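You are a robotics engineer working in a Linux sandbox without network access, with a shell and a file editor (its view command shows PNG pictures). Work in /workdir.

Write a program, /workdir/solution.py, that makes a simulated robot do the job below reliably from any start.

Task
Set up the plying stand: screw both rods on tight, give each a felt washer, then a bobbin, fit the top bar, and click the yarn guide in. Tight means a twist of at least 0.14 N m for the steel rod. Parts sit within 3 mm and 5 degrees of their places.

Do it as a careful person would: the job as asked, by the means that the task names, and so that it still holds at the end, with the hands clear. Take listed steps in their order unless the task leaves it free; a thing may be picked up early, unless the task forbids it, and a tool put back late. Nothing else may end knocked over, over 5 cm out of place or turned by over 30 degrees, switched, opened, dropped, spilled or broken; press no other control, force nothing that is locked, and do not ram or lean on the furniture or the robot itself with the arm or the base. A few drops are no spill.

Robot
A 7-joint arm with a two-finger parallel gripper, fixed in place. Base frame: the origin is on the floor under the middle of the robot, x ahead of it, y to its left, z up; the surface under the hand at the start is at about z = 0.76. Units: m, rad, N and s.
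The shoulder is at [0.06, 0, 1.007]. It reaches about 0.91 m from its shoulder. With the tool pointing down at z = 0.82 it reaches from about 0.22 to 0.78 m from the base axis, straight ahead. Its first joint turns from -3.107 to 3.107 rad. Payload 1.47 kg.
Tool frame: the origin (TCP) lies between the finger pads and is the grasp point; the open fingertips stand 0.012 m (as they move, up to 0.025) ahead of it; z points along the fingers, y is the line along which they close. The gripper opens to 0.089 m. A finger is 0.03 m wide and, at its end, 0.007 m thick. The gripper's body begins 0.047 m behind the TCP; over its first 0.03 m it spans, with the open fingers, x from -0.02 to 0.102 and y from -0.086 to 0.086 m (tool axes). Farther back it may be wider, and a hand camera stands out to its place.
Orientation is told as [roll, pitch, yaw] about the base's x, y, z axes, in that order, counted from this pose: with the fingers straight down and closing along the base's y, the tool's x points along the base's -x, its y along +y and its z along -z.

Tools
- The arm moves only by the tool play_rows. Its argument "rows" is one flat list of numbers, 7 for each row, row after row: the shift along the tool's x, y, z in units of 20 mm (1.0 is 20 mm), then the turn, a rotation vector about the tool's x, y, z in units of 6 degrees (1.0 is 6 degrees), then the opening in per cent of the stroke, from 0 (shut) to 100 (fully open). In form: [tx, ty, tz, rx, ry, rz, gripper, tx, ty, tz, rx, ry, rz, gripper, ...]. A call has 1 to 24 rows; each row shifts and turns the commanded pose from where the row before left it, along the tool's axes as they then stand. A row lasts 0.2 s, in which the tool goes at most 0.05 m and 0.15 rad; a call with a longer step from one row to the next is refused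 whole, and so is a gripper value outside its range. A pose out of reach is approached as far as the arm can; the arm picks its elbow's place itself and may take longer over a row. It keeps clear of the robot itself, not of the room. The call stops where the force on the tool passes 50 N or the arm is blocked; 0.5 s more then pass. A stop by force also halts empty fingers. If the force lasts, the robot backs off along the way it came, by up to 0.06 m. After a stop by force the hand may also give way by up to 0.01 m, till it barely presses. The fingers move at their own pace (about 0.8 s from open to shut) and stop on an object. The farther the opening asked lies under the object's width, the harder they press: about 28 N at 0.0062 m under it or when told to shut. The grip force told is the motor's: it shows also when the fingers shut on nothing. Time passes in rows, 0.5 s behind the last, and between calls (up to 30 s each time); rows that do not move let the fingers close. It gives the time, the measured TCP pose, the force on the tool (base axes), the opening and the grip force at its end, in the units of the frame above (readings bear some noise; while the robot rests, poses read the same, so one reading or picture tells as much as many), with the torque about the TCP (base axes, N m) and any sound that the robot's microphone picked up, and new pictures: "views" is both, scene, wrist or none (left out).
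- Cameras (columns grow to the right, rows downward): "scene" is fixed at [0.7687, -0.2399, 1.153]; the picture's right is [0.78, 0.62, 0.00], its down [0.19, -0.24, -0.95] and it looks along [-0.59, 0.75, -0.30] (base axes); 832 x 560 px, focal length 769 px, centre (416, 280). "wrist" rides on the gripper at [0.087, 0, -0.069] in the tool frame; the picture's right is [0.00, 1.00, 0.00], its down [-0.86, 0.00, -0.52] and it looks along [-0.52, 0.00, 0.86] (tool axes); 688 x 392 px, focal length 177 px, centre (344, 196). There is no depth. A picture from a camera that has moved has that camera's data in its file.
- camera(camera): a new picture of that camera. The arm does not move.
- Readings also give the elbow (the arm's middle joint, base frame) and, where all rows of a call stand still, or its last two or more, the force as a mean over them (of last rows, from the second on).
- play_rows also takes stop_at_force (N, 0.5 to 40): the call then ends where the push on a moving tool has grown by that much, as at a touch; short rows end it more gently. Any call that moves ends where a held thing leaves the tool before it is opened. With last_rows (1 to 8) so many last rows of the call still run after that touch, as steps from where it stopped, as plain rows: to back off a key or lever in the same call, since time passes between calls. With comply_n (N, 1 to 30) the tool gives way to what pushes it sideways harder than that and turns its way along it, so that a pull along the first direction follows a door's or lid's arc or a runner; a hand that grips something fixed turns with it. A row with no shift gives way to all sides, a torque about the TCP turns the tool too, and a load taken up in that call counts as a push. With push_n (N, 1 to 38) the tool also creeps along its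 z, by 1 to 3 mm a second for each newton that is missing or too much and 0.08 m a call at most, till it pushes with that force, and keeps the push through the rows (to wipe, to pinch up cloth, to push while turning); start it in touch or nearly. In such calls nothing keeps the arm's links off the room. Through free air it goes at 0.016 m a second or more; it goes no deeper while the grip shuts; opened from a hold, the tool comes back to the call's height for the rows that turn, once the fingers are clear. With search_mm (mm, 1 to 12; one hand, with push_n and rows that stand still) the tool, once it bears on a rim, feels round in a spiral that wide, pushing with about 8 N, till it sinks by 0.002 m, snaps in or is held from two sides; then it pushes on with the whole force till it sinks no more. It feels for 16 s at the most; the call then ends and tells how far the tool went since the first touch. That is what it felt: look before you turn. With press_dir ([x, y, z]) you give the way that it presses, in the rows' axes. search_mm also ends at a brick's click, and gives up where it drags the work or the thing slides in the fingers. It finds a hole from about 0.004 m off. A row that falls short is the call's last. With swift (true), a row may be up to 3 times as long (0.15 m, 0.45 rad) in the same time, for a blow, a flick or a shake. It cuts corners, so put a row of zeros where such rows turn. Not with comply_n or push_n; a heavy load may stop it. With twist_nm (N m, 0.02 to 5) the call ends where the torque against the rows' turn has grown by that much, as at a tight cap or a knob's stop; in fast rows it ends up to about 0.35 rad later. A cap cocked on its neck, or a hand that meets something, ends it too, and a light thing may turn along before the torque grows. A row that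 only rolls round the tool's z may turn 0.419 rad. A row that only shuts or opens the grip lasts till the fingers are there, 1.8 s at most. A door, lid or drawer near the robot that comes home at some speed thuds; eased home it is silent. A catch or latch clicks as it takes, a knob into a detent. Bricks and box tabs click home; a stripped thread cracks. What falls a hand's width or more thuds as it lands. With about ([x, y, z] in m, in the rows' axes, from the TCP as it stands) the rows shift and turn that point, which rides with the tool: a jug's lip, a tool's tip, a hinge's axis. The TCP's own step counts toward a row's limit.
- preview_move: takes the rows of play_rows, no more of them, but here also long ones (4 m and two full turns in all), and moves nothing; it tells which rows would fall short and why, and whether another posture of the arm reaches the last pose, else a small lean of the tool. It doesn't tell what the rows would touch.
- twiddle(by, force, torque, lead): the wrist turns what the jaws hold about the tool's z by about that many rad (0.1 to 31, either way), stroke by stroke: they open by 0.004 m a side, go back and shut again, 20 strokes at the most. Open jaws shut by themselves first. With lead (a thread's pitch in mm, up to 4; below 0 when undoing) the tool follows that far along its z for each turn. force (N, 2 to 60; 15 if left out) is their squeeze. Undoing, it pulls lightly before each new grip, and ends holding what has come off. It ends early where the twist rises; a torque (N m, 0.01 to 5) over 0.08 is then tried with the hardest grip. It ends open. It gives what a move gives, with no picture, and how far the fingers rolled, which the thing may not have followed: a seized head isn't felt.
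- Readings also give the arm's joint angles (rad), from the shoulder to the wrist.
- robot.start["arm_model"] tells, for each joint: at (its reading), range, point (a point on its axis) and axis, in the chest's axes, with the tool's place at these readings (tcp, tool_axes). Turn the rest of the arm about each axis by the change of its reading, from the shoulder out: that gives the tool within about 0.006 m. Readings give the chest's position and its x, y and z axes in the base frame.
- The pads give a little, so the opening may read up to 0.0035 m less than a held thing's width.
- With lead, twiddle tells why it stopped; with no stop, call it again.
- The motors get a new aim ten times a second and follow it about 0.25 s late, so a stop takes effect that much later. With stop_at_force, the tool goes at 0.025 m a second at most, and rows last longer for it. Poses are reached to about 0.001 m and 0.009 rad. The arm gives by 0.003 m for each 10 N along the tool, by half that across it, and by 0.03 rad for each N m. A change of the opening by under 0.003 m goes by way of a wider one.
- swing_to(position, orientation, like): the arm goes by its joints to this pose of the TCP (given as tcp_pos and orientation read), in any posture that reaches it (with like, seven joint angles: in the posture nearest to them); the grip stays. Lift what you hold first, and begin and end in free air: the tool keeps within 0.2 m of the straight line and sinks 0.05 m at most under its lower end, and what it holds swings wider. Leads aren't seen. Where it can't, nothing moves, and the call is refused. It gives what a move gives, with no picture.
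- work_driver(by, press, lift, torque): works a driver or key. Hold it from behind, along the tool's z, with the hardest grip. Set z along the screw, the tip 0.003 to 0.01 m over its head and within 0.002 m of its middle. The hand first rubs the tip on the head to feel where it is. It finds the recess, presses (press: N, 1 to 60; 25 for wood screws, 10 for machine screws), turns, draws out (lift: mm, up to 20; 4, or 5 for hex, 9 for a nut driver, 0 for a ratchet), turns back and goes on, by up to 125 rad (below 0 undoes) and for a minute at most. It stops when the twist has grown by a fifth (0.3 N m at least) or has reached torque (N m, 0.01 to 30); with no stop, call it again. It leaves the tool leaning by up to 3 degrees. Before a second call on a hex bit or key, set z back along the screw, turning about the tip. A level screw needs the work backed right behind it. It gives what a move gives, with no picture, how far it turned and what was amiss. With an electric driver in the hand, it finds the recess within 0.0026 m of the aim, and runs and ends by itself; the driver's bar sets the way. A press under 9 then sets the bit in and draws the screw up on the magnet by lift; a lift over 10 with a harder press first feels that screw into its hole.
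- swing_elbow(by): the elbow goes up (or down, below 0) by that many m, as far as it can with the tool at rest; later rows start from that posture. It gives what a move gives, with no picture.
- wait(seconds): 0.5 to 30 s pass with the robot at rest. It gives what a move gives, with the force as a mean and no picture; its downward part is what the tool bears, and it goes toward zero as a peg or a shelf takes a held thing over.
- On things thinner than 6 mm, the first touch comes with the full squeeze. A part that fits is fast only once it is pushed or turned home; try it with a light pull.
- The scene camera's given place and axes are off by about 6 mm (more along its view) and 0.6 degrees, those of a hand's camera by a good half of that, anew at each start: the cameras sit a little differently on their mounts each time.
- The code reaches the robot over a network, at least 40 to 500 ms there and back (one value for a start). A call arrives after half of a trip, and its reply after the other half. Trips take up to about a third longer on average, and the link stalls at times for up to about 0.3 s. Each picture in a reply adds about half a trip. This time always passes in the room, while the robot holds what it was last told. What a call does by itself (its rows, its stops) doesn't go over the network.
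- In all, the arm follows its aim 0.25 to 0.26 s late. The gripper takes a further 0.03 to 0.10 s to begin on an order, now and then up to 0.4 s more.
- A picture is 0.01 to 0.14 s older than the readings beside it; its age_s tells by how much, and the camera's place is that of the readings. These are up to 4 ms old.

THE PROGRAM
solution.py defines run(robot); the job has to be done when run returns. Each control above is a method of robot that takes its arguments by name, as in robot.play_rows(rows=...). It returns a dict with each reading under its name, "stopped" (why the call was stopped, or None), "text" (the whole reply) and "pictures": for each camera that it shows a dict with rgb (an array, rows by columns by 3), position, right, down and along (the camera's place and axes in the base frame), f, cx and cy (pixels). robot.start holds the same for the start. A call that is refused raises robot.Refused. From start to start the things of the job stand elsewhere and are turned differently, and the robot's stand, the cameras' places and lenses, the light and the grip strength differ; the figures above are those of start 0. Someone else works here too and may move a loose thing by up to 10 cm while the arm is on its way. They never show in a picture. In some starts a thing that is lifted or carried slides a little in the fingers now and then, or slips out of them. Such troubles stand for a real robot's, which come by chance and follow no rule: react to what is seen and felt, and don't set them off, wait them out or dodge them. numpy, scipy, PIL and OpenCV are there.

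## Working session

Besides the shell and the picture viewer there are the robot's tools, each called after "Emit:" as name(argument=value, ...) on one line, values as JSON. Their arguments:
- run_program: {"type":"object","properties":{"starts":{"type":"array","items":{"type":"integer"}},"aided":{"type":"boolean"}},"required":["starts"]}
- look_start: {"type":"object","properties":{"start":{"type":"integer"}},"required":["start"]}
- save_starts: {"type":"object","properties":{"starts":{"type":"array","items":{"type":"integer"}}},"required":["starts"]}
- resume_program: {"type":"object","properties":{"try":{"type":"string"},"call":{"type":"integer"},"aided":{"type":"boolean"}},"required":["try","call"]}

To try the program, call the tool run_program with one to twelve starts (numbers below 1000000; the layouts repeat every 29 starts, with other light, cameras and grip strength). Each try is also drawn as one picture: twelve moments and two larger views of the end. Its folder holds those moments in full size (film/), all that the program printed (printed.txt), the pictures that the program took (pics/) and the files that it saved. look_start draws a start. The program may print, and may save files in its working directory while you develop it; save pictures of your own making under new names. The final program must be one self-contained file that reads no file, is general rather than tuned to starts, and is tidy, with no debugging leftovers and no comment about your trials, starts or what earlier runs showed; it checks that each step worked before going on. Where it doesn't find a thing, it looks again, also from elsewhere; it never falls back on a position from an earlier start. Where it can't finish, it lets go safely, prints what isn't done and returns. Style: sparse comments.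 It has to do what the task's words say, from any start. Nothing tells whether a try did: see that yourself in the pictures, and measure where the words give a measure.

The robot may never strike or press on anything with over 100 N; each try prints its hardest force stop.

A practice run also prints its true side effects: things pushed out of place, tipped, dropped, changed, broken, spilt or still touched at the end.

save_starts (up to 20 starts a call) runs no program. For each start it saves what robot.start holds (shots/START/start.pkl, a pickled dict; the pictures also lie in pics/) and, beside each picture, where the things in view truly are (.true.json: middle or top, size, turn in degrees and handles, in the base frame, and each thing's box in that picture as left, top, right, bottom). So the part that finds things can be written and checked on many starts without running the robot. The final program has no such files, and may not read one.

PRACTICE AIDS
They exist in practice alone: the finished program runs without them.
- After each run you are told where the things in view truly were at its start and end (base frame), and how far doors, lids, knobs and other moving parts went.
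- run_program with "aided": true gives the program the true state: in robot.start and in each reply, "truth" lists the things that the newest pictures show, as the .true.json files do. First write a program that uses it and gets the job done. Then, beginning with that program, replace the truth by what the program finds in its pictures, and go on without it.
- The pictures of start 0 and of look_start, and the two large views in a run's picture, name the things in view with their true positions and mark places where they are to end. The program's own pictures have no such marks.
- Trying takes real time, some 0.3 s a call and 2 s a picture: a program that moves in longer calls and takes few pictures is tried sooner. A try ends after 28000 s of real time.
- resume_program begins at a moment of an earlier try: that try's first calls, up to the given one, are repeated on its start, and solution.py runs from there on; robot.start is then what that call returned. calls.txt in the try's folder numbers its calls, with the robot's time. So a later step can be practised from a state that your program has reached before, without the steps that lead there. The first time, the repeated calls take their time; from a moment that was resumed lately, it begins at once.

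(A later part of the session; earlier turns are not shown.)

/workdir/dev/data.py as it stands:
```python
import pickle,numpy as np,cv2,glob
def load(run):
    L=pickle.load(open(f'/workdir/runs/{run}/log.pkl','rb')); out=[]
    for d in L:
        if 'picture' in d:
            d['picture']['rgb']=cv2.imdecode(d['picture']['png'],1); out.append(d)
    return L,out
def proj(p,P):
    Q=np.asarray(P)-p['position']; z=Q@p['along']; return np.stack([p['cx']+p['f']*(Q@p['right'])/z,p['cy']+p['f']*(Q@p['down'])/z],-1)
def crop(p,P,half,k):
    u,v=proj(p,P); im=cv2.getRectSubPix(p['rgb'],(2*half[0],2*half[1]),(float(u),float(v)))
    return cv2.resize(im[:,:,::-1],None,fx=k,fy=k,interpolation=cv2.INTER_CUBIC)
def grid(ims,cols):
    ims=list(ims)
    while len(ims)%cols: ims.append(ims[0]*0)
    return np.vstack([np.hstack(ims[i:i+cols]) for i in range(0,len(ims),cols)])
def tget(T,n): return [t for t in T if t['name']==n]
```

```bash
cd /workdir; cat src/d1_view.py src/d2_tracker.py
```

```text
# Mixes of red, green and blue that fall off from the inside of a thing to its outside.
CUES = {
    "wood": [(1, 0, -1)],
    "brass": [(0, 1, -1)],
    "dull": [(0, 0, -1)],
    "red": [(1, -1, 0)],
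    "purple": [(0, -1, 1)],
    "pale": [(0, 0.6, 0), (0, 1, -1)],
    "bright": [(0.3, 0.3, 0)],
    "steel": [(0, 0, 0.6)],
    "dark": [(-0.5, -0.5, 0)],
}


def sample(image, pixels):
    x, y = np.moveaxis(np.clip(pixels, -1e4, 1e4).astype(np.float32), -1, 0)
    return cv2.remap(image, x, y, cv2.INTER_LINEAR) if x.size else x


class View:
    """A picture; mount is the correction (shift and turn) to its camera's given place."""

    def __init__(self, picture, mount=np.zeros(6)):
        image = picture["rgb"].astype(np.float32)
        flat = image[::4, ::4].reshape(-1, 3)
        light = flat.mean(1)
        grey = flat[(np.ptp(flat, axis=1) < 0.22 * light) & (light > 30) & (light < 200)]
        self.image = image * (grey.mean() / grey.mean(0) if len(grey) > 100 else np.float32(1))
        self.free = np.pad(np.ones(np.subtract(image.shape[:2], 8), np.uint8), 4)
        self.given = np.column_stack([picture["right"], picture["down"], picture["along"]]), picture["position"]
        self.focus, self.centre = picture["f"], np.array([picture["cx"], picture["cy"]]) - 0.5
        self.adjust(mount)

    def adjust(self, mount):
        axes, place = self.given
        self.axes, self.eye = axes @ Rotation.from_rotvec(mount[3:]).as_matrix(), place + axes @ mount[:3]

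    def project(self, points):
        local = (points - self.eye) @ self.axes
        return self.centre + self.focus * local[..., :2] / np.maximum(local[..., 2:], 1e-3)

    def cast(self, pixels, height):
        """Where the rays through these pixels meet the level at this height."""
        rays = np.column_stack([(pixels - self.centre) / self.focus, np.ones(len(pixels))]) @ self.axes.T
        return self.eye + rays * (height - self.eye[2]) / np.minimum(rays[:, 2:], -1e-3)

    def mask_hand(self, tool, gap):
        left, right, body = hand_pieces(gap)[:3]
        for piece in (left, right, body + (0.003, 0, 0.005)):
            points = apply(tool, piece)
            corners = self.project(points[(points - self.eye) @ self.axes[:, 2] > 0.015])
            cv2.fillConvexPoly(self.free, cv2.convexHull(corners.round().astype(np.int32)), 0)

    def shows(self, points):
        return sample(self.free, self.project(points)[None])[0] > 0

    def crossings(self, pixels, normals, cue, reach):
        """The colour steps within reach along each normal: their offsets and strengths."""
        steps = np.arange(-round(2 * reach) - 2, round(2 * reach) + 3) / 2
        line = pixels[:, None] + steps[:, None] * normals[:, None]
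        aside = normals[:, None, ::-1] * (1, -1)
        colours = sum(sample(self.image, line + k * aside) for k in (-1, 0, 1)) / 3
        fall = -2 * ndimage.gaussian_filter1d(colours, 1.2, axis=1, order=1, mode="nearest")
        fall = (fall @ np.transpose(CUES[cue])).max(-1)
        before, here, after = fall[:, :-2], fall[:, 1:-1], fall[:, 2:]
        peak = (here >= before) & (here > after) & (here > 3)
        offsets = steps[1:-1] + 0.25 * (before - after) / np.minimum(before - 2 * here + after, -1e-6) * peak
        return offsets, peak * here ** 2 / (here ** 2 + 8 ** 2)

    def proposals(self, faces, around, span):
        """Likely places (x, y, yaw) of some level faces, from their rims in a view from straight above."""
        rims = [face.rim()[:2] for face in faces]
        cell = 0.003
        size = int(max(np.linalg.norm(points, axis=1).max() for points, _ in rims) / cell) + 2
        ticks = np.arange(-span - size * cell, span + size * cell, cell)
        grid = np.stack(np.broadcast_arrays(around[0] + ticks, around[1] + ticks[:, None], TABLE + faces[0].high), -1)
        pixels = self.project(grid)
        yaws = [0.0] if faces[0].radius else rad(np.arange(0, 180 * len(faces), 4))
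        scores = np.zeros((len(yaws), len(ticks) - 2 * size, len(ticks) - 2 * size), np.float32)
        for face, (points, normals) in zip(faces, rims):
            plan = sample(self.image @ np.float32(CUES[face.cue][0]), pixels)
            slope = np.dstack([ndimage.gaussian_filter(plan, 1.2, order=order) for order in ((0, 1), (1, 0))])
            slope *= sample(cv2.erode(self.free, np.ones((5, 5))), pixels)[..., None]
            slope /= -np.linalg.norm(slope, axis=2, keepdims=True) - 4
            for score, yaw in zip(scores, yaws):
                pattern = np.zeros((2 * size + 1, 2 * size + 1, 2), np.float32)
                column, row = (points @ spin(yaw).T / cell).round().astype(int).T + size
                pattern[row, column] = normals @ spin(yaw).T
                score += cv2.matchTemplate(slope, pattern, cv2.TM_CCORR) / len(points) / len(faces)
        best, turn = scores.max(0), scores.argmax(0)
        peaks = np.argwhere((best == ndimage.maximum_filter(best, 9)) & (best > 0.25))
        return [(*grid[row + size, column + size, :2], yaws[turn[row, column]])
                for row, column in sorted(peaks, key=lambda peak: -best[tuple(peak)])]


class Tracker:
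    """A Kalman filter for the camera's mounting and the parts' places, fed by edges in pictures.

    Each has six entries in the state, a shift and a turn, in the axes of what holds it.
    """

    def __init__(self, arm, parts):
        self.arm, self.parts = arm, parts
        self.mount = np.zeros(6)
        self.spread = np.zeros((6 * len(parts) + 6,) * 2)
        self.spread[:6, :6] = np.diag([0.003] * 3 + [0.006] * 3) ** 2

    def frame(self, part):
        if part is None or part is HAND:
            return np.eye(4) if part is None else self.arm.tool
        return self.frame(part.holder) @ part.local

    def root(self, part):
        return part if part.holder in (None, HAND) else self.root(part.holder)

    def family(self, body):
        return [part for part in self.parts if self.root(part) is body]

    def placed(self):
        return [part for part in self.parts if self.root(part).local is not None]

    def slot(self, part):
        first = 6 * self.parts.index(part) + 6
        return slice(first, first + 6)

    def state(self):
        return self.mount, self.spread.copy(), [(part.holder, part.local, part.askew) for part in self.parts]

    def restore(self, state):
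        self.mount, self.spread = state[0], state[1].copy()
        for part, place in zip(self.parts, state[2]):
            part.holder, part.local, part.askew = place

    def set_place(self, part, local, shift, turn, pivot=0.0):
        part.local = local
        self.spread[self.slot(part)] = self.spread[:, self.slot(part)] = 0
        self.loosen(part, shift, turn, pivot)

    def loosen(self, part, shift, turn, pivot=0.0):
        """Adds doubt in mm, and in degrees about a point on the part's axis: along the room's
        axes for a loose part, else along its own."""
        axes = part.local[:3, :3] if part.holder else np.eye(3)
        modes = np.block([[axes, np.cross(axes.T, -pivot * part.local[:3, 2]).T], [0 * axes, axes]])
        modes *= np.r_[np.multiply(shift, 0.001), rad(turn)]
        self.spread[self.slot(part), self.slot(part)] += modes @ modes.T

    def nudge(self, step):
        self.mount = self.mount + step[:6]
        for part in self.placed():
            shift, turn = step[self.slot(part)].reshape(2, 3)
            part.local = part.local.copy()
            part.local[:3, 3] += shift
            part.local[:3, :3] = Rotation.from_rotvec(turn).as_matrix() @ part.local[:3, :3]

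    def gradient(self, part, points, ways):
        """How the state moves these points of the part along these directions."""
        rows = np.zeros((len(points), len(self.spread)))
        while part not in (None, HAND):
            axes = self.frame(part.holder)[:3, :3]
            lever = points - self.frame(part)[:3, 3]
            rows[:, self.slot(part)] = np.hstack([ways @ axes, np.cross(lever, ways) @ axes])
            part = part.holder
        return rows

    def measure(self, part, height):
        """Takes in that the part's underside is at this height."""
        origin = self.frame(part)[:3, 3]
        row = self.gradient(part, origin[None], UP[None])[0]
        gain = self.spread @ row / (row @ self.spread @ row + 0.0005 ** 2)
        self.spread -= np.outer(gain, row @ self.spread)
        self.nudge(gain * (height - origin[2]))

    def marks(self, view, parts):
        """For each solid, the pixels of its edges in view, their normals, gradients and weights."""
        view.adjust(self.mount)
        owners, rows = [], []
        for part in parts:
            frame = self.frame(part)
            for solid in (solid for solid in part.solids if solid.cue):
                owners.append((part, solid))
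                rows.append(solid.outline(apply(np.linalg.inv(frame), view.eye)) @ frame[:3, :3].T)
                rows[-1][:, 0] += frame[:3, 3]
        index = np.repeat(np.arange(len(rows)), [len(group) for group in rows])
        points, tangents, outward = np.vstack(rows).transpose(1, 0, 2)
        pixels = view.project(points)
        shown = view.shows(points)
        for part in self.placed():
            back = np.linalg.inv(self.frame(part))
            for solid in (solid for solid in part.solids if solid.high > solid.low):
                own = np.array([p is part and s is solid for p, s in owners])[index]
                shown[shown] = own[shown] | ~solid.hides(apply(back, view.eye), apply(back, points[shown]))
        along = view.project(points + tangents / 10) - pixels
        length = np.linalg.norm(along, axis=1) + 1e-9
        normals = along[:, ::-1] * (1, -1) / length[:, None]
        normals *= np.sign(np.sum(normals * (view.project(points + outward / 1000) - pixels), axis=1))[:, None]
        local = (points - view.eye) @ view.axes
        pull = np.column_stack([view.focus * normals, -np.sum(normals * (pixels - view.centre), axis=1)])
        pull /= local[:, 2:]
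        marks = []
        for number, (part, solid) in enumerate(owners):
            mine = shown & (index == number)
            if 10 * length[mine].sum() > 8:
                gradient = self.gradient(part, points[mine], pull[mine] @ view.axes.T)
                gradient[:, :6] = -np.hstack([pull[mine], np.cross(local[mine], pull[mine])])
                marks.append((part, solid, pixels[mine], normals[mine], gradient, np.minimum(1, 10 * length[mine] / 3)))
        return marks

    def fit(self, view, parts):
        """Moves the estimate onto the picture's edges. Gives the share of the outline that was
        found, how much of the outline is in view, and the move's square in standard deviations."""
        size, total, narrowing = len(self.spread), np.zeros(len(self.spread)), 1.5
        for _ in range(3):
            marks = self.marks(view, parts) if parts else []
            if not marks:
                return 0.0, 0.0, 0.0
            # Each solid may also look a little swollen or shifted in one picture.
            slack = [np.column_stack([np.full(len(normals), 1.5 if part.holder is HAND else 0.3), 0.12 * normals])
                     for part, _, _, normals, *_ in marks]
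            rows = np.hstack([np.vstack([mark[4] for mark in marks]), linalg.block_diag(*slack)])
            prior = linalg.block_diag(self.spread, np.eye(3 * len(marks)))
            doubt = np.sqrt(np.sum(rows @ prior * rows, axis=1)).clip(0, 8)
            reach = 2.5 + 2 * narrowing * doubt.max()
            found = [view.crossings(pixels, normals, solid.cue, reach) for _, solid, pixels, normals, *_ in marks]
            offsets, strengths = (np.vstack(half) for half in zip(*found))
            weights = np.concatenate([mark[5] for mark in marks])
            start = np.r_[total, np.zeros(3 * len(marks))]
            step = np.zeros(len(prior))
            for _ in range(4):
                width = np.maximum(0.8, narrowing * doubt)
                narrowing *= 0.72
                trust = strengths * np.exp(-0.5 * ((offsets - (rows @ step)[:, None]) / width[:, None]) ** 2)
                offset, trust = offsets[np.arange(len(rows)), trust.argmax(1)], trust.max(1)
                weighted = rows.T * weights * trust / (0.5 * width) ** 2
                posterior = np.linalg.solve(np.eye(len(prior)) + prior @ weighted @ rows, prior)
                step = posterior @ weighted @ (offset + rows @ start) - start
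            self.nudge(step[:size])
            total += step[:size]
        self.spread = (posterior + posterior.T)[:size, :size] / 2
        ends = np.cumsum([0] + [len(mark[5]) for mark in marks[:-1]])
        amounts = np.add.reduceat(weights, ends)
        share = np.average(np.add.reduceat(weights * trust, ends) / amounts, weights=amounts ** 0.5)
        return share, amounts.sum(), total @ (weighted @ (offset - rows @ step))[:size]

    def fit_all(self, views, parts):
        shares, amounts, strains = np.transpose([self.fit(view, parts) for view in views])
        return shares @ amounts / (amounts.sum() + 1e-9), amounts.sum(), strains.sum()

    def trial(self, views, parts):
        state = self.state()
        result = self.fit_all(views, parts)
        self.restore(state)
        return result
```

```bash
cd /workdir; cat src/d3_scene.py; cat dev/hook.py; cat dev/tr.py dev/tight.py dev/ov.py
```

```text
PLAY_MM = {"rod": 0.2, "washer": 1.0, "bobbin": 0.7, "bar": 0.4, "guide": 0.4}
SWAY_DEGREES = {"rod": (0.2, 0.25, 0), "washer": (0.3, 0.3, 0), "bobbin": (0.3, 0.5, 0),
                "bar": (0.3, 0.6, 0.3), "guide": (0.5, 0.5, 0)}
SEEN = 0.45


def in_reach(points):
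    return np.abs(np.linalg.norm(np.asarray(points)[..., :2] - SHOULDER, axis=-1) - 0.54) < 0.33


def work_bearing(start):
    """The direction of the job: where the first pictures show purple yarn and red felt."""
    yarn, felt = [], []
    for view in map(View, start["pictures"].values()):
        red, green, blue = cv2.split(cv2.blur(view.image, (5, 5)))
        for points, mask in ((yarn, np.minimum(red, blue) > 1.5 * green + 12), (felt, red > green + blue + 60)):
            cast = view.cast(np.argwhere(mask)[:, ::-1], TABLE + 0.04)
            points.extend(cast[in_reach(cast)])
    middles = [np.mean(points, axis=0) for points in (yarn, felt) if points]
    return bearing(np.mean(middles or [start["tcp_pos"]], axis=0))


class Scene(Tracker):
    """Where the parts are, as far as the hand camera has shown it."""

    def __init__(self, robot, arm):
        self.robot, self.view, self.gripped = robot, None, None
        self.base, self.board = Part("base"), Part("board")
        stock = [("rod", (-0.03, 0.06), 0.018, 0.031), ("rod", (0.03, 0.06), 0.018, 0.031),
                 ("washer", (-0.0345, 0), 0.026, 0.031), ("washer", (0.0345, 0), 0.026, 0.031),
                 ("guide", (0, -0.06), 0.004, 0.018)]
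        stock = [Part(kind, home=Seat(self.board, at, TABLE + z, TABLE + entry)) for kind, at, z, entry in stock]
        super().__init__(arm, [self.board, self.base, Part("bobbin"), Part("bobbin"), Part("bar"), *stock])
        for part in stock:
            self.seat(part, part.home)

    @property
    def held(self):
        return next((part for part in self.parts if part.holder is HAND), None)

    def of_kind(self, kind):
        return [part for part in self.parts if part.kind == kind]

    def bodies(self):
        return [part for part in self.placed() if part.holder is None]

    def spot(self, seat, height):
        return np.r_[apply(self.frame(seat.holder), (*seat.at, 0))[:2], height]

    def covers(self, part, point):
        """Whether the point lies in the part's footprint."""
        local, solid = apply(np.linalg.inv(self.frame(part)), point), part.solids[0]
        return np.all(np.abs(local[:2]) < np.add(solid.half, solid.radius))

    def under(self, point):
        return [body for body in (self.base, self.board) if self.covers(body, point)]

    def ground(self, point):
        return TABLE + max((body.solids[0].high for body in self.under(point)), default=0)

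    def blocks(self, without=()):
        blocks = []
        for part in (part for part in self.placed() if part not in without and part.holder is not HAND):
            frame = self.frame(part)
            for solid in (solid for solid in part.solids if solid.high > solid.low):
                ends = apply(frame, [(*solid.at, solid.low), (*solid.at, solid.high)])
                shape = (0, (solid.radius, (solid.high - solid.low) / 2)) if part.lying else (solid.radius, solid.half)
                blocks.append(block(ends.mean(0), ends[:, 2].max() + part.lying * solid.radius, *shape, yaw_of(frame)))
        return blocks

    def seat(self, part, seat, yaw=0.0, doubt=0.0):
        part.holder, part.askew, play = seat.holder, False, PLAY_MM[part.kind] + doubt
        self.set_place(part, placement(*seat.at, seat.height - TABLE * bool(seat.holder), yaw),
                       (play, play, 0.2 + doubt), (2 * doubt, 2 * doubt, 0))

    def stand(self, part, local, askew=False):
        part.holder, part.askew = None, askew
        self.set_place(part, local, (0, 0, 0), (0, 0, 0))
        self.jog(part, 5 if askew else 3)

    def jog(self, body, mm):
        """Allows for a loose body having shifted and turned."""
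        turn = 1.5 if body.lying else 0 if body.solids[0].radius else 0.8
        self.loosen(body, mm * np.array([1, 1, body.askew]), mm * np.array([2 * body.askew, 2 * body.askew, turn]),
                    body.height / 2)

    def take(self, part, height):
        frame = self.frame(part)
        grip = apply(np.linalg.inv(self.arm.tool) @ frame, height * UP) * (1, 0, 1)
        self.gripped = hold_for(grip, self.arm.pose[5] - lean_of(frame, self.arm.pose[3]), height), height
        part.holder = HAND
        self.slide(0, 1)

    def slide(self, by, doubt=2.0):
        """Takes the held part to have slid down so far since it was gripped."""
        (local, height), part = self.gripped, self.held
        vague = 3 if part.askew else 1
        self.set_place(part, local @ placement(0, 0, -by), (0.5 * vague, 0.3, 0.6 * doubt ** 2),
                       np.multiply(SWAY_DEGREES[part.kind], doubt * vague), height)

    def shake(self, doubt):
        """Allows for the held part having shifted a little in the fingers."""
        self.loosen(self.held, np.multiply((0.2, 0, 1.2), doubt),
                    np.multiply(SWAY_DEGREES[self.held.kind], doubt), self.gripped[1])

    def feel(self, height):
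        """Takes in that the held part's underside was felt at this height."""
        if abs(self.frame(self.held)[2, 3] - height) > 0.003:
            self.slide((self.arm.tool @ self.gripped[0])[2, 3] - height)
        self.measure(self.held, height)

    def snap(self):
        self.view = View(self.robot.camera(camera="wrist")["pictures"]["wrist"], self.mount)
        self.view.mask_hand(self.arm.tool, self.arm.gap)
        return self.view

    def guesses(self, part, views, around, span, lying=False):
        """The frames in which the pictures suggest that the part rests."""
        faces, places = part.faces(lying), []
        for view in views:
            view.adjust(self.mount)
            for x, y, yaw in list(filter(in_reach, view.proposals(faces, around, span)))[:4 if part.home else 3]:
                pixel = view.project(np.array([[x, y, TABLE + faces[0].high]]))
                for ground in (BASE_TOP, TABLE + self.board.height, TABLE) if part.home else (TABLE,):
                    point = view.cast(pixel, ground + faces[0].high)[0]
                    if ground == TABLE or abs(self.ground(point) - ground) < 0.001:
                        break
                if all(np.hypot(*(point[:2] - other[:2])) > 0.008 or abs(np.sin(yaw - other[3])) > 0.1
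                       for other in places):
                    places.append((*point[:2], ground, yaw))
        turns = (0, np.pi) if part.kind in ("base", "board") or part.kind == "guide" and lying else (0,)
        return [part.resting(*place[:3], place[3] + turn, lying) for place in places for turn in turns]

    def overlaps(self, part):
        """Whether the part is where its twin is, or before the work begins, any other body."""
        rivals = self.of_kind(part.kind) if part.home else self.bodies()
        return any(self.covers(other, apply(self.frame(part), height * UP)) for height in (0, part.height / 2)
                   for other in rivals if other is not part and other in self.placed())

    def wrong_yarn(self, part, views):
        """Whether the place where the part should show purple yarn has another colour."""
        colours = [sample(view.image, (pixels - 3 * normals)[None])[0] for view in views
                   for _, solid, pixels, normals, *_ in self.marks(view, [part]) if solid.cue == "purple"]
        red, green, blue = np.vstack([*colours, np.zeros((0, 3))]).T
        return np.sum(np.minimum(red, blue) > 1.15 * green + 3) < 0.2 * len(red)

    def locate(self, part, changes, views, least):
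        """Adopts the change that fits the pictures best, if one fits better than least."""
        before, best = self.state(), (least, None)
        for change in changes:
            change()
            if not self.overlaps(part):
                share, amount, _ = self.fit_all(views, self.family(part) or [part])
                if share * amount / (amount + 10) > best[0] and not self.wrong_yarn(part, views):
                    best = share * amount / (amount + 10), self.state()
            self.restore(before)
        self.restore(best[1] or before)
        return best[1] is not None

    def seek(self, part, views, around, least):
        """Searches for a part; once the work has begun it may have fallen, or be on a seat."""
        fallen = part.home is not None
        changes = [partial(self.seat, part, seat, 0, 1.5) for seat in (part.home, part.goal) if seat and seat.holder]
        changes += [partial(self.stand, part, local, fallen and part.kind not in LYING_SOLIDS)
                    for local in self.guesses(part, views, around, 0.5)]
        if fallen and part.kind in LYING_SOLIDS:
            changes += [partial(self.stand, part, local, True)
                        for local in self.guesses(part, views, around, 0.5, lying=True)]
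        found = self.locate(part, changes, views, least)
        if found and part.askew:
            middle, shell = apply(part.local, part.height / 2 * UP), part.shell()
            level = part.resting(*middle[:2], self.ground(middle), yaw_of(part.local), part.lying)
            if np.abs(apply(level, shell) - apply(part.local, shell))[:, 2].max() < 0.005:
                self.stand(part, level)
        return found

    def account(self, views, around, parts):
        """Checks these parts against the pictures and seeks the strays; gives those not found."""
        missing = []
        for part in parts:
            share = self.trial(views, self.family(part) or [part])[0] if part in self.placed() else 0
            if share < 0.6 and not self.seek(part, views, around, max(SEEN, share + 0.1)) and share < SEEN:
                missing.append(part)
        return missing

    def explain(self, body, changes, good):
        """Where the body's fit to the picture is not good, adopts a change that clearly betters it."""
        def judged():
            share, amount, strain = self.trial([self.view], self.family(body))
            return share - 0.015 * strain, share, amount, self.state()

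        score, share, amount, before = judged()
        best = score + 0.04, share, amount, before
        for change in changes if amount > 15 and score < good else ():
            change()
            best = max(best, judged(), key=lambda result: result[0])
            self.restore(before)
        self.restore(best[3])
        return best[1], amount

    def look(self):
        """Brings the estimate up to a new picture."""
        view, shown, moved = self.snap(), [], None
        for body in self.bodies():
            self.jog(body, 0.2)
            share, amount = self.explain(body, [partial(self.jog, body, 3)], 0.72)
            doubtful = share < 0.6 and amount > 30 and not body.lying
            guesses = self.guesses(body, [view], body.local[:2, 3], 0.12) if doubtful else []
            changes = [partial(self.stand, body, local) for local in guesses]
            if self.locate(body, changes, [view], max(0.55, share + 0.15)):
                moved = body
            elif share > 0.3:
                shown += self.family(body)
        if self.held:
            # How far a rod has slid hardly shows from above; that is left to touch.
            slides = [0] if self.held.kind == "rod" else np.arange(0, 0.025, 0.004)
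            self.explain(self.held, [partial(self.slide, by) for by in slides], 0.55)
            shown.append(self.held)
        self.fit(view, shown)
        if moved:
            raise Trouble(f"the {moved.kind} has been moved")

    def sees(self, part):
        return self.trial([self.view], self.family(part) or [part])[0] > 0.35

    def misses(self, part):
        """Whether the part ought to show in the last picture and does not."""
        share, amount, _ = self.trial([self.view], self.family(part) or [part])
        return amount > 15 and share < 0.3


import pickle as _pickle, traceback as _tb, sys as _sys, time as _time
_NAMES = dict(base='plying stand base', rod='steel rod', washer='felt washer', bobbin='plying bobbin', bar='top bar', guide='yarn guide', board='parts board')
class _Spy:
    def __init__(s, robot):
        s.r, s.log, s.start, s.Refused, s.job, s.n, s.truth = robot, [], robot.start, robot.Refused, None, 0, None
        s.lines = open('trace.txt', 'w'); s.note('start', {}, robot.start)
    def dump(s):
        sc = s.job.scene; ix = lambda h: h if h is None or h is HAND else sc.parts.index(h)
        return sc.mount, sc.spread.astype('f4'), [(ix(q.holder), q.local, q.askew) for q in sc.parts]
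    def note(s, name, kw, d):
        stack = [f.name for f in _tb.extract_stack()[:-2] if f.name not in ('run', '_run', '<module>', 'call', 'play', 'wrapped', 'look2', 'snap') and 'solution' in f.filename]
        e = {k: v for k, v in d.items() if k != 'pictures'}; e.update(call=name, n=s.n, stack=stack, kw={k: v for k, v in kw.items() if k != 'rows'})
        if s.job: e['pose'] = s.job.arm.pose; e['gap'] = s.job.arm.gap; e['opening'] = s.job.arm.opening
        for cam, p in (d.get('pictures') or {}).items():
            p = dict(p); p['png'] = cv2.imencode('.png', p.pop('rgb'))[1]; e['picture' if cam == 'wrist' and name == 'camera' else cam] = p
            if s.job: e['state'] = s.dump()
            s.truth = d.get('truth')
        s.log.append(e)
        if 'tcp_pos' in d:
            known = ('time', 'tcp_pos', 'orientation', 'ft_', 'finger_gap', 'gripper_force', 'joint', 'elbow', 'chest', 'mean f')
            extra = [l[:70] for l in d['text'].split('\n') if l and not l.startswith(known)]
            print(s.n, '>'.join(stack[-3:]), 't%.0f' % d['time'], d['tcp_pos'], d['orientation'], 'F', d['ft_force'], d['ft_torque'][2], 'gap', d['finger_gap'], 'q', d['joint angles'][2], d['joint angles'][3], d['joint angles'][6], *extra, file=s.lines, flush=True)
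        else: print(s.n, '>'.join(stack[-3:]), name, file=s.lines, flush=True)
        s.n += 1
    def __getattr__(s, name):
        def call(**kw):
            try: d = getattr(s.r, name)(**kw)
            except s.r.Refused as e:
                print(s.n, 'REFUSED', name, e, file=s.lines, flush=True); s.n += 1; raise
            s.note(name, kw, d); return d
        return call
_run, _init, _print, _look = run, Job.__init__, print, Scene.look
def _one_thread():
    import ctypes
    cv2.setNumThreads(1)
        lib = ctypes.CDLL(path)
        for n in ('scipy_openblas_set_num_threads64_', 'scipy_openblas_set_num_threads', 'openblas_set_num_threads64_', 'openblas_set_num_threads'):
            if hasattr(lib, n): getattr(lib, n)(1)
def run(robot):
    _one_thread(); t0, c0 = _time.time(), _time.process_time()
    spy = _Spy(robot)
    def init(self, r): _init(self, r); spy.job = self
    def say(*a, **k):
        if 'file' in k: return _print(*a, **k)
        _print('   ##', *a, file=spy.lines, flush=True)
        if not str(a[0]).startswith('  '): _print(*a)
    def look2(sc):
        before = sc.held.local if sc.held else None
        try: _look(sc)
        finally:
            spy.log[-1]['after'] = spy.dump(); out = []
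            for p in sc.placed():
                c = apply(sc.frame(p), (0, 0, dict(base=.019, board=.015).get(p.kind, p.height/2)))
                if p is sc.held or p is sc.base and np.linalg.norm(c-sc.arm.pose[:3]) < .25 or np.linalg.norm((c-sc.arm.pose[:3])[:2]) < .03:
                    ts = [t for t in spy.truth or [] if t['name'] == _NAMES[p.kind]]
                    out += [p.kind+'H'*(p is sc.held), '%.2f' % sc.trial([sc.view], [p])[0]]
                    if ts: out.append(str((1000*min((c-t['centre'] for t in ts), key=np.linalg.norm)).round(1)))
                    if p is sc.held: out.append('moved %s' % (1000*(p.local-before)[:3, 3]).round(1))
            say('  ', *out)
    Job.__init__ = init; Scene.look = look2; globals()['print'] = say
    try: _run(spy)
    except Exception: say(_tb.format_exc()[-900:])
    finally: say('  wall %.0f cpu %.0f' % (_time.time()-t0, _time.process_time()-c0)); _pickle.dump(spy.log, open('log.pkl', 'wb'))
import sys,re
run,a,b=sys.argv[1],int(sys.argv[2]),int(sys.argv[3]); on=False
for l in open(f'/workdir/runs/{run}/trace.txt'):
    w=l.split()
    if w and w[0].isdigit(): on=a<=int(w[0])<=b
    if on and (len(sys.argv)<5 or re.search(sys.argv[4],l)):
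        l=re.sub(r'stopped in row (\d+): the (force|torque|held)[^;]*(;.*)?',r'STOP\1\2',l.rstrip()); l=re.sub(r' q \S+ (\S+) (\S+)',r' q\1,\2',l); l=l.replace(', ',',').replace('0.','.'); l=re.sub(r'^(\d+) \w+>',r'\1 ',l)
        print(l[:210])
import sys,pickle,numpy as np
for run in sys.argv[1:]:
    L=pickle.load(open(f'/workdir/runs/{run}/log.pkl','rb')); out=''; prev=None; rest=[]; n=0
    for d in L:
        if 'tighten' not in d['stack'] or 'tcp_pos' not in d: continue
        rods=[t for t in d['truth'] if t['name']=='steel rod' and abs(t['centre'][2]-.867)<.002]
        if not rods: continue
        t=min(rods,key=lambda t:np.linalg.norm(np.subtract(t['centre'],d['tcp_pos'])[:2])); b=[t for t in d['truth'] if t['name']=='plying stand base'][0]
        tw=d['ft_torque'][2]+np.cross(np.subtract(d['tcp_pos'],t['centre'])*[1,1,0],d['ft_force'])[2]
        if 'rest' in d['stack']: rest.append(tw); continue
        if rest: out+=' %d@%d'%(round(100*np.mean(rest)),prev); rest=[]
        if 'grip' in d['stack'] and d['finger_gap']<.03:
            n+=1
            if n>5: break
            out+='\n    g%.0fN y%d b%d:'%(d['gripper_force'],t['yaw'],b['yaw'])
        if 'sweep' in d['stack'] and d['finger_gap']<.03: rest=[tw]; prev=t['yaw']
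    print(run,out)
"""ov.py run:n[:half] ... : overlays of the estimate after those looks, round the held part (or the TCP)."""
import sys; sys.path[:0]=['/workdir/dev']
from rl import *
ims=[]
for a in sys.argv[1:]:
    run,n,*h=a.split(':'); L,P=load(run); d=[d for d in P if d['n']==int(n)][0]; sc=scene(d,'after' if 'after' in d else 'state'); v=sc.snap(); p=sc.held
    half=int(h[0]) if h else 50
    c=m.apply(sc.frame(p),(0,0,min(p.height/2,.04) if p.kind!='rod' else .01)) if p else d['pose'][:3]
    im=cv2.resize(overlay(v,sc,sc.placed(),c,half,200/half),(400,400)); cv2.putText(im,a[-16:],(4,16),0,.5,(0,255,255),1); ims.append(im)
cv2.imwrite('/workdir/v/ov.png',grid(ims,min(3,len(ims))))
```

```bash
cd /workdir; cat runs/026_start203/printed.txt | head -30; python3 dev/tr.py 026_start203 95 150 | cut -c1-190
```

```text
Trouble with a rod: the rod slipped out of the fingers.
Trouble with a rod: the rod is not where it was.
Trouble with a rod: the rod is not where it was.
Trouble with a rod: the fingers missed the rod.
Trouble with a rod: the hand met something near the rod.
Trouble with a rod: the rod is not where it was.
Trouble with a rod: the rod is not between the fingers.
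Trouble with a rod: the hand met something near the rod.
Trouble with a rod: the rod is not between the fingers.
Not done: a rod, a felt washer, a felt washer, a bobbin, a bobbin, the top bar, the yarn guide
95 reach_round>travel t190 [.3389,.3892,1.0078] [-.005,-.68,-1.85] F [.0,-.3,-1.3] -.03 gap .0401 q1.038,-.182
96 reach_round>travel t193 [.5771,.4007,.9882] [.002,.209,-1.618] F [.4,1.3,.0] .01 gap .0306 q1.286,-.843
97 travel>raise_elbow t194 [.5771,.4007,.9879] [.0,.209,-1.618] F [-.9,-.3,-.5] .0 gap .0306 q1.288,-.843 out of reach,approached as far as the arm can: row 1
98 settle>swing t195 [.5777,.4015,.9866] [.0,.209,-1.618] F [-.5,.2,.0] -.02 gap .0306 q1.283,-.843
99 reach_round>look camera
   ##    rod .79 [ .1 -.  -.2]
100 settle>swing t198 [.5778,.4015,.9867] [.0,.209,-1.618] F [.2,.2,-.2] .0 gap .0306 q1.283,-.843
101 descend>shift t201 [.5773,.4016,.908] [.0,.209,-1.618] F [-.5,-.6,-.3] -.01 gap .0306 q1.442,-.852
102 reach_round>look camera
   ##    rod .73 [ .1  .  -.2]
103 shut>grip t204 [.5773,.4017,.9085] [.0,.209,-1.618] F [-.3,-.4,.5] .01 gap .01 q1.442,-.852
104 pick>shift t205 [.5775,.4023,.9378] [.0,.209,-1.618] F [.0,.3,-1.2] -.01 gap .01 q1.391,-.848
105 pick>look camera
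   ##    rodH .76 [ .3  2.2 11.4] moved [ 1.8 -.2  6.2]
106 present>travel t209 [.5771,.4019,1.1134] [.005,.216,-1.618] F [-.2,.4,.1] .02 gap .0004 q.705,-.812 STOP6held
   ## Trouble with a rod: the rod slipped out of the fingers.
107 let_go>grip t210 [.5771,.4019,1.1135] [.005,.216,-1.618] F [-.3,.0,-.3] .01 gap .03 q.705,-.812
108 survey>swing t212 [.4951,.246,1.1004] [-.001,.353,-1.409] F [-.5,.2,.6] .01 gap .03 q1.714,-1.436
109 survey camera
110 survey>swing t215 [.4119,.3119,1.0998] [-.002,.346,-2.419] F [-.3,-.1,-.1] -.04 gap .03 q2.082,-.009
111 survey camera
112 survey>swing t218 [.3573,.4017,1.1] [.0,.354,2.855] F [-.1,.2,.6] -.03 gap .03 q1.717,1.438
113 survey camera
114 reach_round>travel t251 [.6589,.4111,.8804] [.0,.218,-2.806] F [.5,-.4,-.8] -.02 gap .024 q1.112,.318
115 settle>swing t252 [.6598,.412,.881] [.0,.22,-2.803] F [.0,-.3,.9] -.04 gap .024 q1.103,.316
116 reach_round>look camera
   ##    rod .28 [-3.  -1.6 -9.5]
   ## Trouble with a rod: the rod is not where it was.
117 survey>travel t254 [.6585,.4119,1.0087] [-.002,.222,-2.798] F [.0,.0,.3] .01 gap .024 q.712,.286
118 survey>travel t258 [.2095,.4997,1.0979] [.01,.349,-1.857] F [-.6,-.2,-1.3] .01 gap .024 q1.923,-.04
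119 settle>swing t258 [.2082,.4986,1.1001] [.0,.353,-1.859] F [-.1,.2,-.1] .0 gap .024 q1.925,-.045
120 survey>swing t260 [.2079,.4985,1.0999] [.0,.353,-1.859] F [-.6,.6,-1.5] .0 gap .024 q1.927,.0
121 survey camera
122 survey>swing t262 [.495,.384,1.1006] [-.003,.351,-2.416] F [.1,.8,.1] -.01 gap .024 q1.693,-.009
123 survey camera
124 survey>swing t264 [.5731,.087,1.0996] [.001,.346,-2.974] F [-.4,-.8,.0] -.01 gap .024 q1.918,.003
125 survey camera
126 survey>swing t288 [.418,.1278,1.1] [-.002,.348,-2.801] F [.9,.0,-.7] -.01 gap .024 q2.323,-.005
127 survey camera
128 survey>swing t290 [.2306,.3393,1.1002] [.002,.349,-2.037] F [-.3,-.8,.6] .03 gap .024 q2.323,-.016
129 survey camera
130 survey>swing t295 [.4345,.3309,1.0997] [.0,.351,-.147] F [-.6,.4,.0] .02 gap .024 q1.236,-2.353
131 survey camera
132 reach_round>travel t303 [.4348,.3313,1.0999] [-.002,.0,-.147] F [1.0,.0,.5] -.01 gap .024 q1.559,-2.267
133 reach_round>travel t309 [.6007,.3638,.9955] [-.005,.059,-2.805] F [-.6,.0,.3] .02 gap .024 q1.122,.188
134 reach_round>travel t311 [.6829,.4187,.8775] [-.002,.221,-2.803] F [-.7,.6,-.4] .01 gap .024 q.871,.216
135 settle>swing t311 [.6833,.42,.8792] [-.002,.223,-2.803] F [.9,.2,.0] -.01 gap .024 q.857,.218
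136 reach_round>look camera
   ##    rod .24 [-3.  -1.7 -9.6]
   ## Trouble with a rod: the rod is not where it was.
137 survey>travel t314 [.5724,.3456,1.0071] [.004,.001,-2.799] F [-1.0,.4,-.5] -.02 gap .024 q1.218,.195
138 survey>travel t319 [.2099,.4994,1.0993] [.0,.353,-1.857] F [.6,.5,.1] -.01 gap .024 q1.923,-.026
139 settle>swing t320 [.2083,.4993,1.0991] [.0,.353,-1.857] F [-.6,-.5,.2] .02 gap .024 q1.925,-.023
140 survey>swing t321 [.2075,.4984,1.1007] [.0,.353,-1.857] F [.2,-.3,.4] .01 gap .024 q1.925,-.003
141 survey camera
142 survey>swing t323 [.496,.3833,1.0995] [.0,.353,-2.421] F [.1,-.2,.3] -.04 gap .024 q1.696,.003
143 survey camera
144 survey>swing t326 [.5731,.0866,1.1004] [-.002,.349,-2.978] F [1.4,.3,-.4] -.01 gap .024 q1.922,.002
145 survey camera
146 survey>swing t345 [.4174,.1278,1.0997] [.0,.349,-2.8] F [-.6,.7,-.4] .01 gap .024 q2.325,-.005
147 survey camera
148 survey>swing t348 [.2305,.3392,1.0997] [.0,.351,-2.035] F [-.5,.3,.2] .02 gap .024 q2.327,-.017
149 survey camera
150 survey>swing t351 [.4355,.3312,1.1002] [.0,.351,-.15] F [.0,.6,.6] .0 gap .024 q1.225,-2.361
```

```bash
cd /workdir; cat dev/rl.py; ls runs/026_start203 runs/026_start203/film | head -50
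```

```text
"""Re-runs single looks from their logged state."""
import sys; sys.path[:0]=['/workdir/dev']
from data import *; from lib import module; import time,types
m=module(sorted(f[9:] for f in glob.glob('/workdir/src/[a-e]*.py')))
NAMES=dict(base='plying stand base', rod='steel rod', washer='felt washer', bobbin='plying bobbin', bar='top bar', guide='yarn guide', board='parts board')
def tool(d):
    T=np.eye(4); T[:3,:3]=m.axes_of(d['pose']); T[:3,3]=d['pose'][:3]; return T
def scene(d,key='state'):
    arm=types.SimpleNamespace(tool=tool(d),gap=d['gap'],pose=d['pose']); rob=types.SimpleNamespace(camera=lambda camera:dict(pictures=dict(wrist=d['picture'])))
    sc=m.Scene(rob,arm); mount,sp,pl=d[key]
    sc.restore((mount,sp.astype(float),[(m.HAND if h=='hand' else None if h is None else sc.parts[h],l,bool(a and a[0])) for h,l,*a in pl])); return sc
def err(sc,p,d):
    c=m.apply(sc.frame(p),(0,0,dict(base=.019,board=.015).get(p.kind,p.height/2))); ts=tget(d.get('truth',[]),NAMES[p.kind])
    return (1000*min((c-t['centre'] for t in ts),key=np.linalg.norm)).round(1) if ts else None
def overlay(v,tr,parts,P,half,k):
    u=v.project(np.array(P)); u=np.round(u); im=cv2.getRectSubPix(np.ascontiguousarray(v.image[...,:3]).clip(0,255).astype(np.uint8),(2*half+1,2*half+1),(float(u[0]),float(u[1])))
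    im=cv2.resize(im[:,:,::-1],None,fx=k,fy=k,interpolation=cv2.INTER_CUBIC)
    for mk in tr.marks(v,parts):
        for q in mk[2]: cv2.circle(im,tuple(np.round((q-u+half+.5)*k-.5).astype(int).tolist()),1,(0,255,0),-1)
    return im
runs/026_start203:
calls.txt
film
film.png
log.pkl
pics
printed.txt
solution.py
trace.txt

runs/026_start203/film:
00_0s.png
01_44s.png
02_72s.png
03_96s.png
04_122s.png
05_158s.png
06_187s.png
07_288s.png
08_365s.png
09_453s.png
10_614s.png
11_787s.png
```

```bash
cd /workdir; python3 dev/tr.py 026_start203 150 400 'look|##|shut|descend|pick' | cut -c1-170; python3 - <<'E'
import pickle
L=pickle.load(open('/workdir/runs/026_start203/log.pkl','rb'))
prev=None
for d in L:
    if d['n']>=105 and 'truth' in d and d['call']=='camera':
        r=[(t['centre'],t.get('yaw'),t.get('size'),{k:v for k,v in t.items() if k not in('name','centre','yaw','size','box')}) for t in d['truth'] if t['name']=='steel rod' and t['centre'][2]<.86]
        if str(r)!=prev: print(d['n'],r); prev=str(r)
print([(t['name'],t['centre'],t.get('yaw')) for t in L[109]['truth']])
E
python3 dev/ov.py 026_start203:116:110 026_start203:136:110
```

```text
152 reach_round>travel t363 [.6408,.4049,.9767] [.002,.222,-2.796] F [.4,.0,-.8] .0 gap .024 q1.065,.188
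153 reach_round>travel t365 [.6406,.405,.8838] [.0,.225,-2.796] F [-.1,-.3,-.5] .03 gap .024 q1.26,.162
155 reach_round>look camera
   ##    rod .43 [-3.7 -1.5 -9.6]
157 descend>shift t371 [.6403,.4058,.8135] [.0,.225,-2.787] F [.5,-.1,.2] -.02 gap .024 q1.316,.147
158 reach_round>look camera
   ##    rod .14 [-3.7 -1.5 -9.6]
159 shut>grip t372 [.6403,.4058,.8138] [.0,.225,-2.787] F [.1,.4,.4] .0 gap .0101 q1.316,.147
160 pick>shift t374 [.6411,.4068,.8444] [.0,.225,-2.789] F [.7,.4,-2.6] -.01 gap .0101 q1.293,.155
161 pick>look camera
   ##    rodH .41 [-4.2 -1.  -7.8] moved [ .3  .1 -1.4]
166 descend>shift t386 [.3862,.5398,.8015] [.0,.349,2.183] F [.7,-.3,.3] -.04 gap .0101 q1.218,2.161 STOP8force
167 descend>shift t388 [.3863,.5402,.8013] [.002,.351,2.185] F [.1,.2,-1.4] -.01 gap .0101 q1.211,2.159 STOP3force
169 reach_round>travel t391 [.3867,.5384,1.0073] [.002,.349,2.185] F [.2,.3,.9] -.02 gap .024 q.696,2.025
170 reach_round>travel t394 [.4041,.5151,.8612] [-.005,-.676,2.18] F [.4,-.4,.2] -.01 gap .024 q1.709,1.234
172 reach_round>look camera
   ##    base .49 [ .6  .2 -. ] rod .55 [-1.1  .7 -.4]
174 descend>shift t401 [.4073,.5102,.7893] [.003,-.674,2.176] F [.0,.0,.2] .01 gap .024 q1.703,1.129
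175 reach_round>look camera
   ##    base .42 [ .5  .2 -. ] rod .36 [-3.3  5.8 -.4]
176 reach_round>shift t403 [.4051,.5145,.7903] [.004,-.672,2.176] F [-.3,.2,.7] .01 gap .024 q1.7,1.138
177 shut>grip t404 [.4051,.5145,.7902] [.004,-.672,2.176] F [.4,1.8,.1] .03 gap .01 q1.7,1.138
178 pick>shift t405 [.4052,.5145,.8204] [.003,-.67,2.176] F [-.7,.6,-.9] -.02 gap .01 q1.703,1.185
179 pick>look camera
   ##    base .38 [ .4  .1 -. ] rodH .68 [-3.4  5.6 -.5] moved [.2 .1 .3]
184 present>look camera
   ##    rodH .21 [-1.   1.3 -6.8] moved [.1 .  .1]
186 descend>shift t425 [.5868,.3783,.8816] [.002,.96,-1.086] F [-.1,.0,-1.4] -.01 gap .01 q1.311,-2.03
188 present>look camera
   ##    rodH .07 [-.5  1.  -7.1] moved [.1 .  .1]
190 descend>shift t430 [.5881,.3786,.8651] [.003,.962,-1.084] F [-.3,.1,.5] -.01 gap .01 q1.307,-2.049 STOP4force
191 descend>shift t431 [.5881,.3783,.8651] [.003,.96,-1.084] F [.2,-.5,1.2] .02 gap .01 q1.307,-2.049 STOP2force
193 reach_round>travel t434 [.5877,.3785,1.0061] [.0,.958,-1.089] F [.2,-.4,-.6] .03 gap .0243 q1.187,-1.84
194 reach_round>travel t436 [.5764,.4019,.9875] [.002,.21,-1.609] F [-.1,.5,.4] -.02 gap .03 q1.286,-.956
196 reach_round>look camera
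   ##    rod .00 [ 34.9 -93.8  79. ]
198 descend>shift t443 [.5766,.4018,.9086] [.002,.21,-1.618] F [.3,-.3,-.8] -.01 gap .03 q1.445,-.976
199 reach_round>look camera
   ##    rod .00 [ 35.1 -94.   79. ]
200 shut>grip t447 [.5768,.4018,.9089] [.002,.21,-1.618] F [.5,-.1,-.6] .0 gap .0001 q1.445,-.976
   ## Trouble with a rod: the fingers missed the rod.
211 reach_round>travel t493 [.4358,.3304,1.0998] [.002,.009,-.15] F [1.7,.3,.1] -.03 gap .0301 q1.553,-2.269
212 reach_round>travel t499 [.4795,.4043,1.0384] [.005,.005,-2.993] F [-.9,-.7,-.5] .04 gap .0241 q1.351,.59
213 reach_round>travel t504 [.5514,.4927,.8551] [.0,.11,1.989] F [.3,.6,.3] .01 gap .0241 q.775,1.909
215 reach_round>look camera
   ##    rod .52 [  1.2  -2.7 -16.1]
217 descend>shift t510 [.5436,.489,.7867] [.002,.108,1.946] F [-.1,1.2,2.4] .0 gap .0241 q.955,1.937 STOP16force
218 descend>shift t512 [.5443,.4884,.7867] [.002,.108,1.944] F [-.9,.4,.7] -.01 gap .0241 q.953,1.937 STOP2force
   ## Trouble with a rod: the hand met something near the rod.
228 reach_round>travel t557 [.4348,.3311,1.1004] [-.002,.003,-.15] F [.0,.1,.2] .04 gap .0241 q1.553,-2.269
229 reach_round>travel t562 [.4765,.4074,1.0383] [-.002,.0,-3.002] F [-.1,-.3,.1] -.01 gap .0241 q1.347,.599
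230 reach_round>travel t566 [.5413,.492,.8714] [-.003,.087,1.972] F [-.5,.1,.1] .01 gap .0241 q.876,1.922
232 reach_round>look camera
   ##    rod .22 [-2.3  .8  5.5]
   ## Trouble with a rod: the rod is not where it was.
243 reach_round>travel t614 [.3578,.402,1.1002] [-.003,.003,2.856] F [.4,.1,-.1] .01 gap .0241 q1.564,1.223
244 reach_round>travel t617 [.5297,.5132,.867] [.0,.096,1.967] F [-.2,-.3,-.6] -.01 gap .0241 q.745,2.002
246 reach_round>look camera
   ##    rod .46 [-1.6  .5  3. ]
248 descend>shift t625 [.5322,.5138,.7939] [-.002,.094,1.92] F [.4,-1.0,.2] -.04 gap .0241 q.836,2.049
249 reach_round>look camera
   ##    base .37 [.2 .1 . ] rod .45 [-.8 -1.7 -6.3]
   ## Trouble with a rod: the rod is not between the fingers.
260 reach_round>travel t671 [.358,.4013,1.1003] [-.007,-.002,2.853] F [-.1,-.1,.4] .01 gap .0241 q1.569,1.222
261 reach_round>travel t675 [.549,.4865,.8518] [.003,-.04,1.998] F [-.4,-.3,-.4] .0 gap .0241 q1.019,1.85
263 reach_round>look camera
   ##    rod .38 [  1.7  -2.8 -15.8]
265 descend>shift t683 [.5444,.4864,.7859] [.0,-.047,1.913] F [-.4,-.7,.6] .0 gap .0241 q1.129,1.918 STOP15force
266 descend>shift t684 [.5445,.4864,.7859] [.0,-.047,1.913] F [.1,-.2,.3] -.06 gap .0241 q1.129,1.918 STOP2force
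   ## Trouble with a rod: the hand met something near the rod.
276 reach_round>travel t725 [.573,.0864,1.1011] [.0,-.002,-2.979] F [-.3,-.3,.3] .01 gap .0241 q1.459,.003
277 reach_round>travel t729 [.5499,.4742,.8651] [.0,.255,1.967] F [-.1,.6,-1.0] -.02 gap .0241 q.728,2.047
279 reach_round>look camera
   ##    rod .71 [ .3 -.2 -7.3]
281 descend>shift t737 [.5488,.4744,.7929] [-.002,.255,1.976] F [.1,1.1,.5] -.03 gap .0241 q.869,2.075
282 reach_round>look camera
   ##    base .29 [-.2  .3  . ] rod .49 [-2.1  .3 -5.8]
283 reach_round>shift t739 [.5464,.4757,.7921] [.0,.255,1.976] F [.1,-.7,-.9] .0 gap .0241 q.878,2.079
284 shut>grip t740 [.5462,.476,.7921] [.0,.255,1.977] F [.0,.7,-.3] -.01 gap .0098 q.878,2.079
285 pick>shift t742 [.546,.4759,.8222] [.0,.255,1.977] F [.0,.0,-2.4] -.03 gap .0098 q.848,2.066
286 pick>look camera
   ##    base .40 [.4 .4 . ] rodH .61 [ .3 -.7 -5.4] moved [ .5 -.6  .9]
292 descend>shift t759 [.3872,.539,.7887] [.0,-.002,-.958] F [-.1,.5,-.1] .0 gap .0098 q1.484,-1.019 STOP8force
293 descend>shift t760 [.3871,.5391,.7887] [.0,-.002,-.958] F [.3,-.3,-1.0] -.03 gap .0098 q1.484,-1.019
295 reach_round>travel t764 [.3811,.5289,1.0077] [.0,-.002,-.958] F [-.4,.1,.2] -.02 gap .0233 q1.204,-1.065
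296 reach_round>travel t769 [.401,.5164,1.0086] [-.002,-.007,2.527] F [.5,-.2,1.2] -.02 gap .0233 q1.211,1.576
297 reach_round>travel t772 [.403,.5159,.8593] [.0,-.677,2.18] F [.6,.0,-.3] .01 gap .0233 q1.702,1.21
299 reach_round>look camera
   ##    base .50 [.2 .3 . ] rod .53 [-1.2  1.1 -.4]
301 descend>shift t779 [.4005,.5158,.7898] [.002,-.675,2.192] F [.0,.7,-.4] -.03 gap .0233 q1.696,1.103
302 reach_round>look camera
   ##    base .44 [.2 .3 . ] rod .33 [-3.8  6.5 -.4]
   ## Trouble with a rod: the rod is not between the fingers.
   ## Not done: a rod,a felt washer,a felt washer,a bobbin,a bobbin,the top bar,the yarn guide
   ##   wall 1101 cpu 313
105 []
109 [([0.664, 0.414, 0.799], -62.0, [0.025, 0.025, 0.156], {'tilt': 84, 'foot_top_z': [0.773, 0.825]})]
161 [([0.665, 0.415, 0.829], -60.0, [0.025, 0.025, 0.156], {'tilt': 84, 'foot_top_z': [0.803, 0.855]})]
172 [([0.405, 0.514, 0.769], -150.0, [0.025, 0.025, 0.156], {'tilt': 94, 'foot_top_z': [0.746, 0.791]})]
179 [([0.405, 0.514, 0.799], -150.0, [0.025, 0.025, 0.156], {'tilt': 93, 'foot_top_z': [0.776, 0.821]})]
184 []
196 [([0.542, 0.492, 0.777], -18.0, [0.025, 0.025, 0.156], {'tilt': 100, 'foot_top_z': [0.748, 0.805]})]
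286 [([0.539, 0.492, 0.806], -10.0, [0.025, 0.025, 0.156], {'tilt': 100, 'foot_top_z': [0.777, 0.836]})]
299 [([0.398, 0.52, 0.769], 162.0, [0.025, 0.025, 0.156], {'tilt': 94, 'foot_top_z': [0.751, 0.786]})]
[('plying stand base', [0.309, 0.427, 0.779], 140.0), ('felt washer', [0.522, 0.374, 0.789], -62.0), ('plying bobbin', [0.374, 0.239, 0.81], -178.0), ('felt washer', [0.554, 0.313, 0.789], -62.0), ('plying bobbin', [0.486, 0.592, 0.81], -112.0), ('top bar', [0.225, 0.605, 0.767], -135.0), ('steel rod', [0.664, 0.414, 0.799], -62.0), ('steel rod', [0.337, 0.382, 0.867], 64.0), ('yarn guide', [0.485, 0.315, 0.81], -62.0), ('parts board', [0.538, 0.343, 0.775], -62.0), ('ball winder crank', [0.728, 0.346, 0.823], None)]
```

View /workdir/v/ov.png

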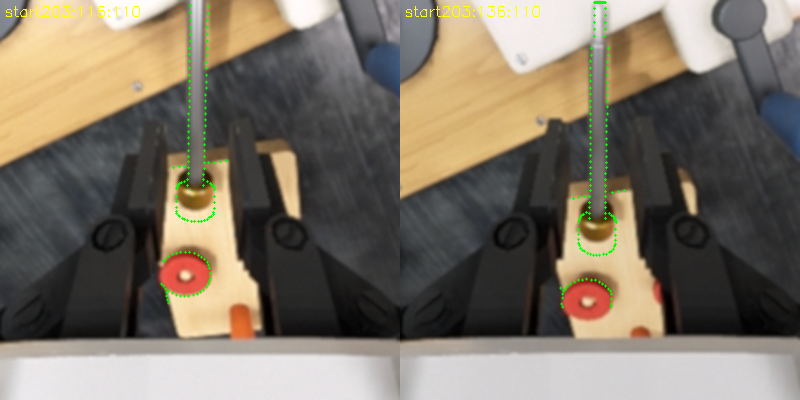

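```bash
cd /workdir; cat dev/slides.py; cat dev/falls.py | head -30; ls runs | wc -l; ls -d runs/*/log.pkl | wc -l
```

```text
"""For each look at a held part: the true slide since the last look, and the as-is and best scores."""
import sys; sys.path[:0]=['/workdir/dev']
from rl import *
k,n=map(int,sys.argv[1:3])
for i,run in enumerate(sorted(sum([glob.glob(f'/workdir/runs/{p}*') for p in sys.argv[3:]],[]))):
    if i%n!=k: continue
    L,P=load(run[14:]); g=None
    for d in P:
        if 'after' not in d: continue
        sc=scene(d); h=sc.held
        if not h or h.kind=='rod': continue
        if d['stack'][-2]=='pick': g=h.local.copy()
        sc.gripped=(g,dict(guide=.0815,bobbin=.096,bar=.009,washer=.003)[h.kind]); e0=err(sc,h,d)
        if e0 is None: continue
        v=sc.snap(); st=sc.state(); share,amt,strain=sc.fit(v,[h]); e1=err(sc,h,d); sc.restore(st); s0=share-.015*strain
        if s0>=.72 and e0[2]<2.5: continue
        res=[]
        for by in np.arange(0,.025,.004):
            sc.slide(by); r=sc.fit(v,[h]); res.append((r[0]-.015*r[2],by,err(sc,h,d))); sc.restore(st)
        b=max(res,key=lambda r:r[0])
        if b[0]-s0>.03 or abs(e0[2])>2.5: print(run[-12:],d['n'],h.kind,'before',e0[2],'as-is %.2f (%.2f)'%(s0,share),e1,'gain %.2f by %d'%(b[0]-s0,1000*b[1]),b[2],flush=True)
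import sys,pickle,glob,numpy as np
for d in sorted(sum([glob.glob(f'/workdir/runs/{p}*') for p in sys.argv[1:]],[])):
    try: L=pickle.load(open(d+'/log.pkl','rb'))
    except Exception: continue
    out=[]; prev=None
    for e in L:
        if 'tcp_pos' not in e: continue
        if prev is not None and e.get('opening')==0 and prev['finger_gap']>.003 and (e['finger_gap']>prev['finger_gap']+.008 or 'left the tool' in e['text']):
            out.append('%s w%.0f z%.3f>%.3f %s'%('REAL' if 'left the tool' in e['text'] else 'own',1000*prev['finger_gap'],prev['tcp_pos'][2],e['tcp_pos'][2],'thud'*('thud' in e['text'])))
        prev=e
    if out: print(d[-12:],' | '.join(out))
144
140
```

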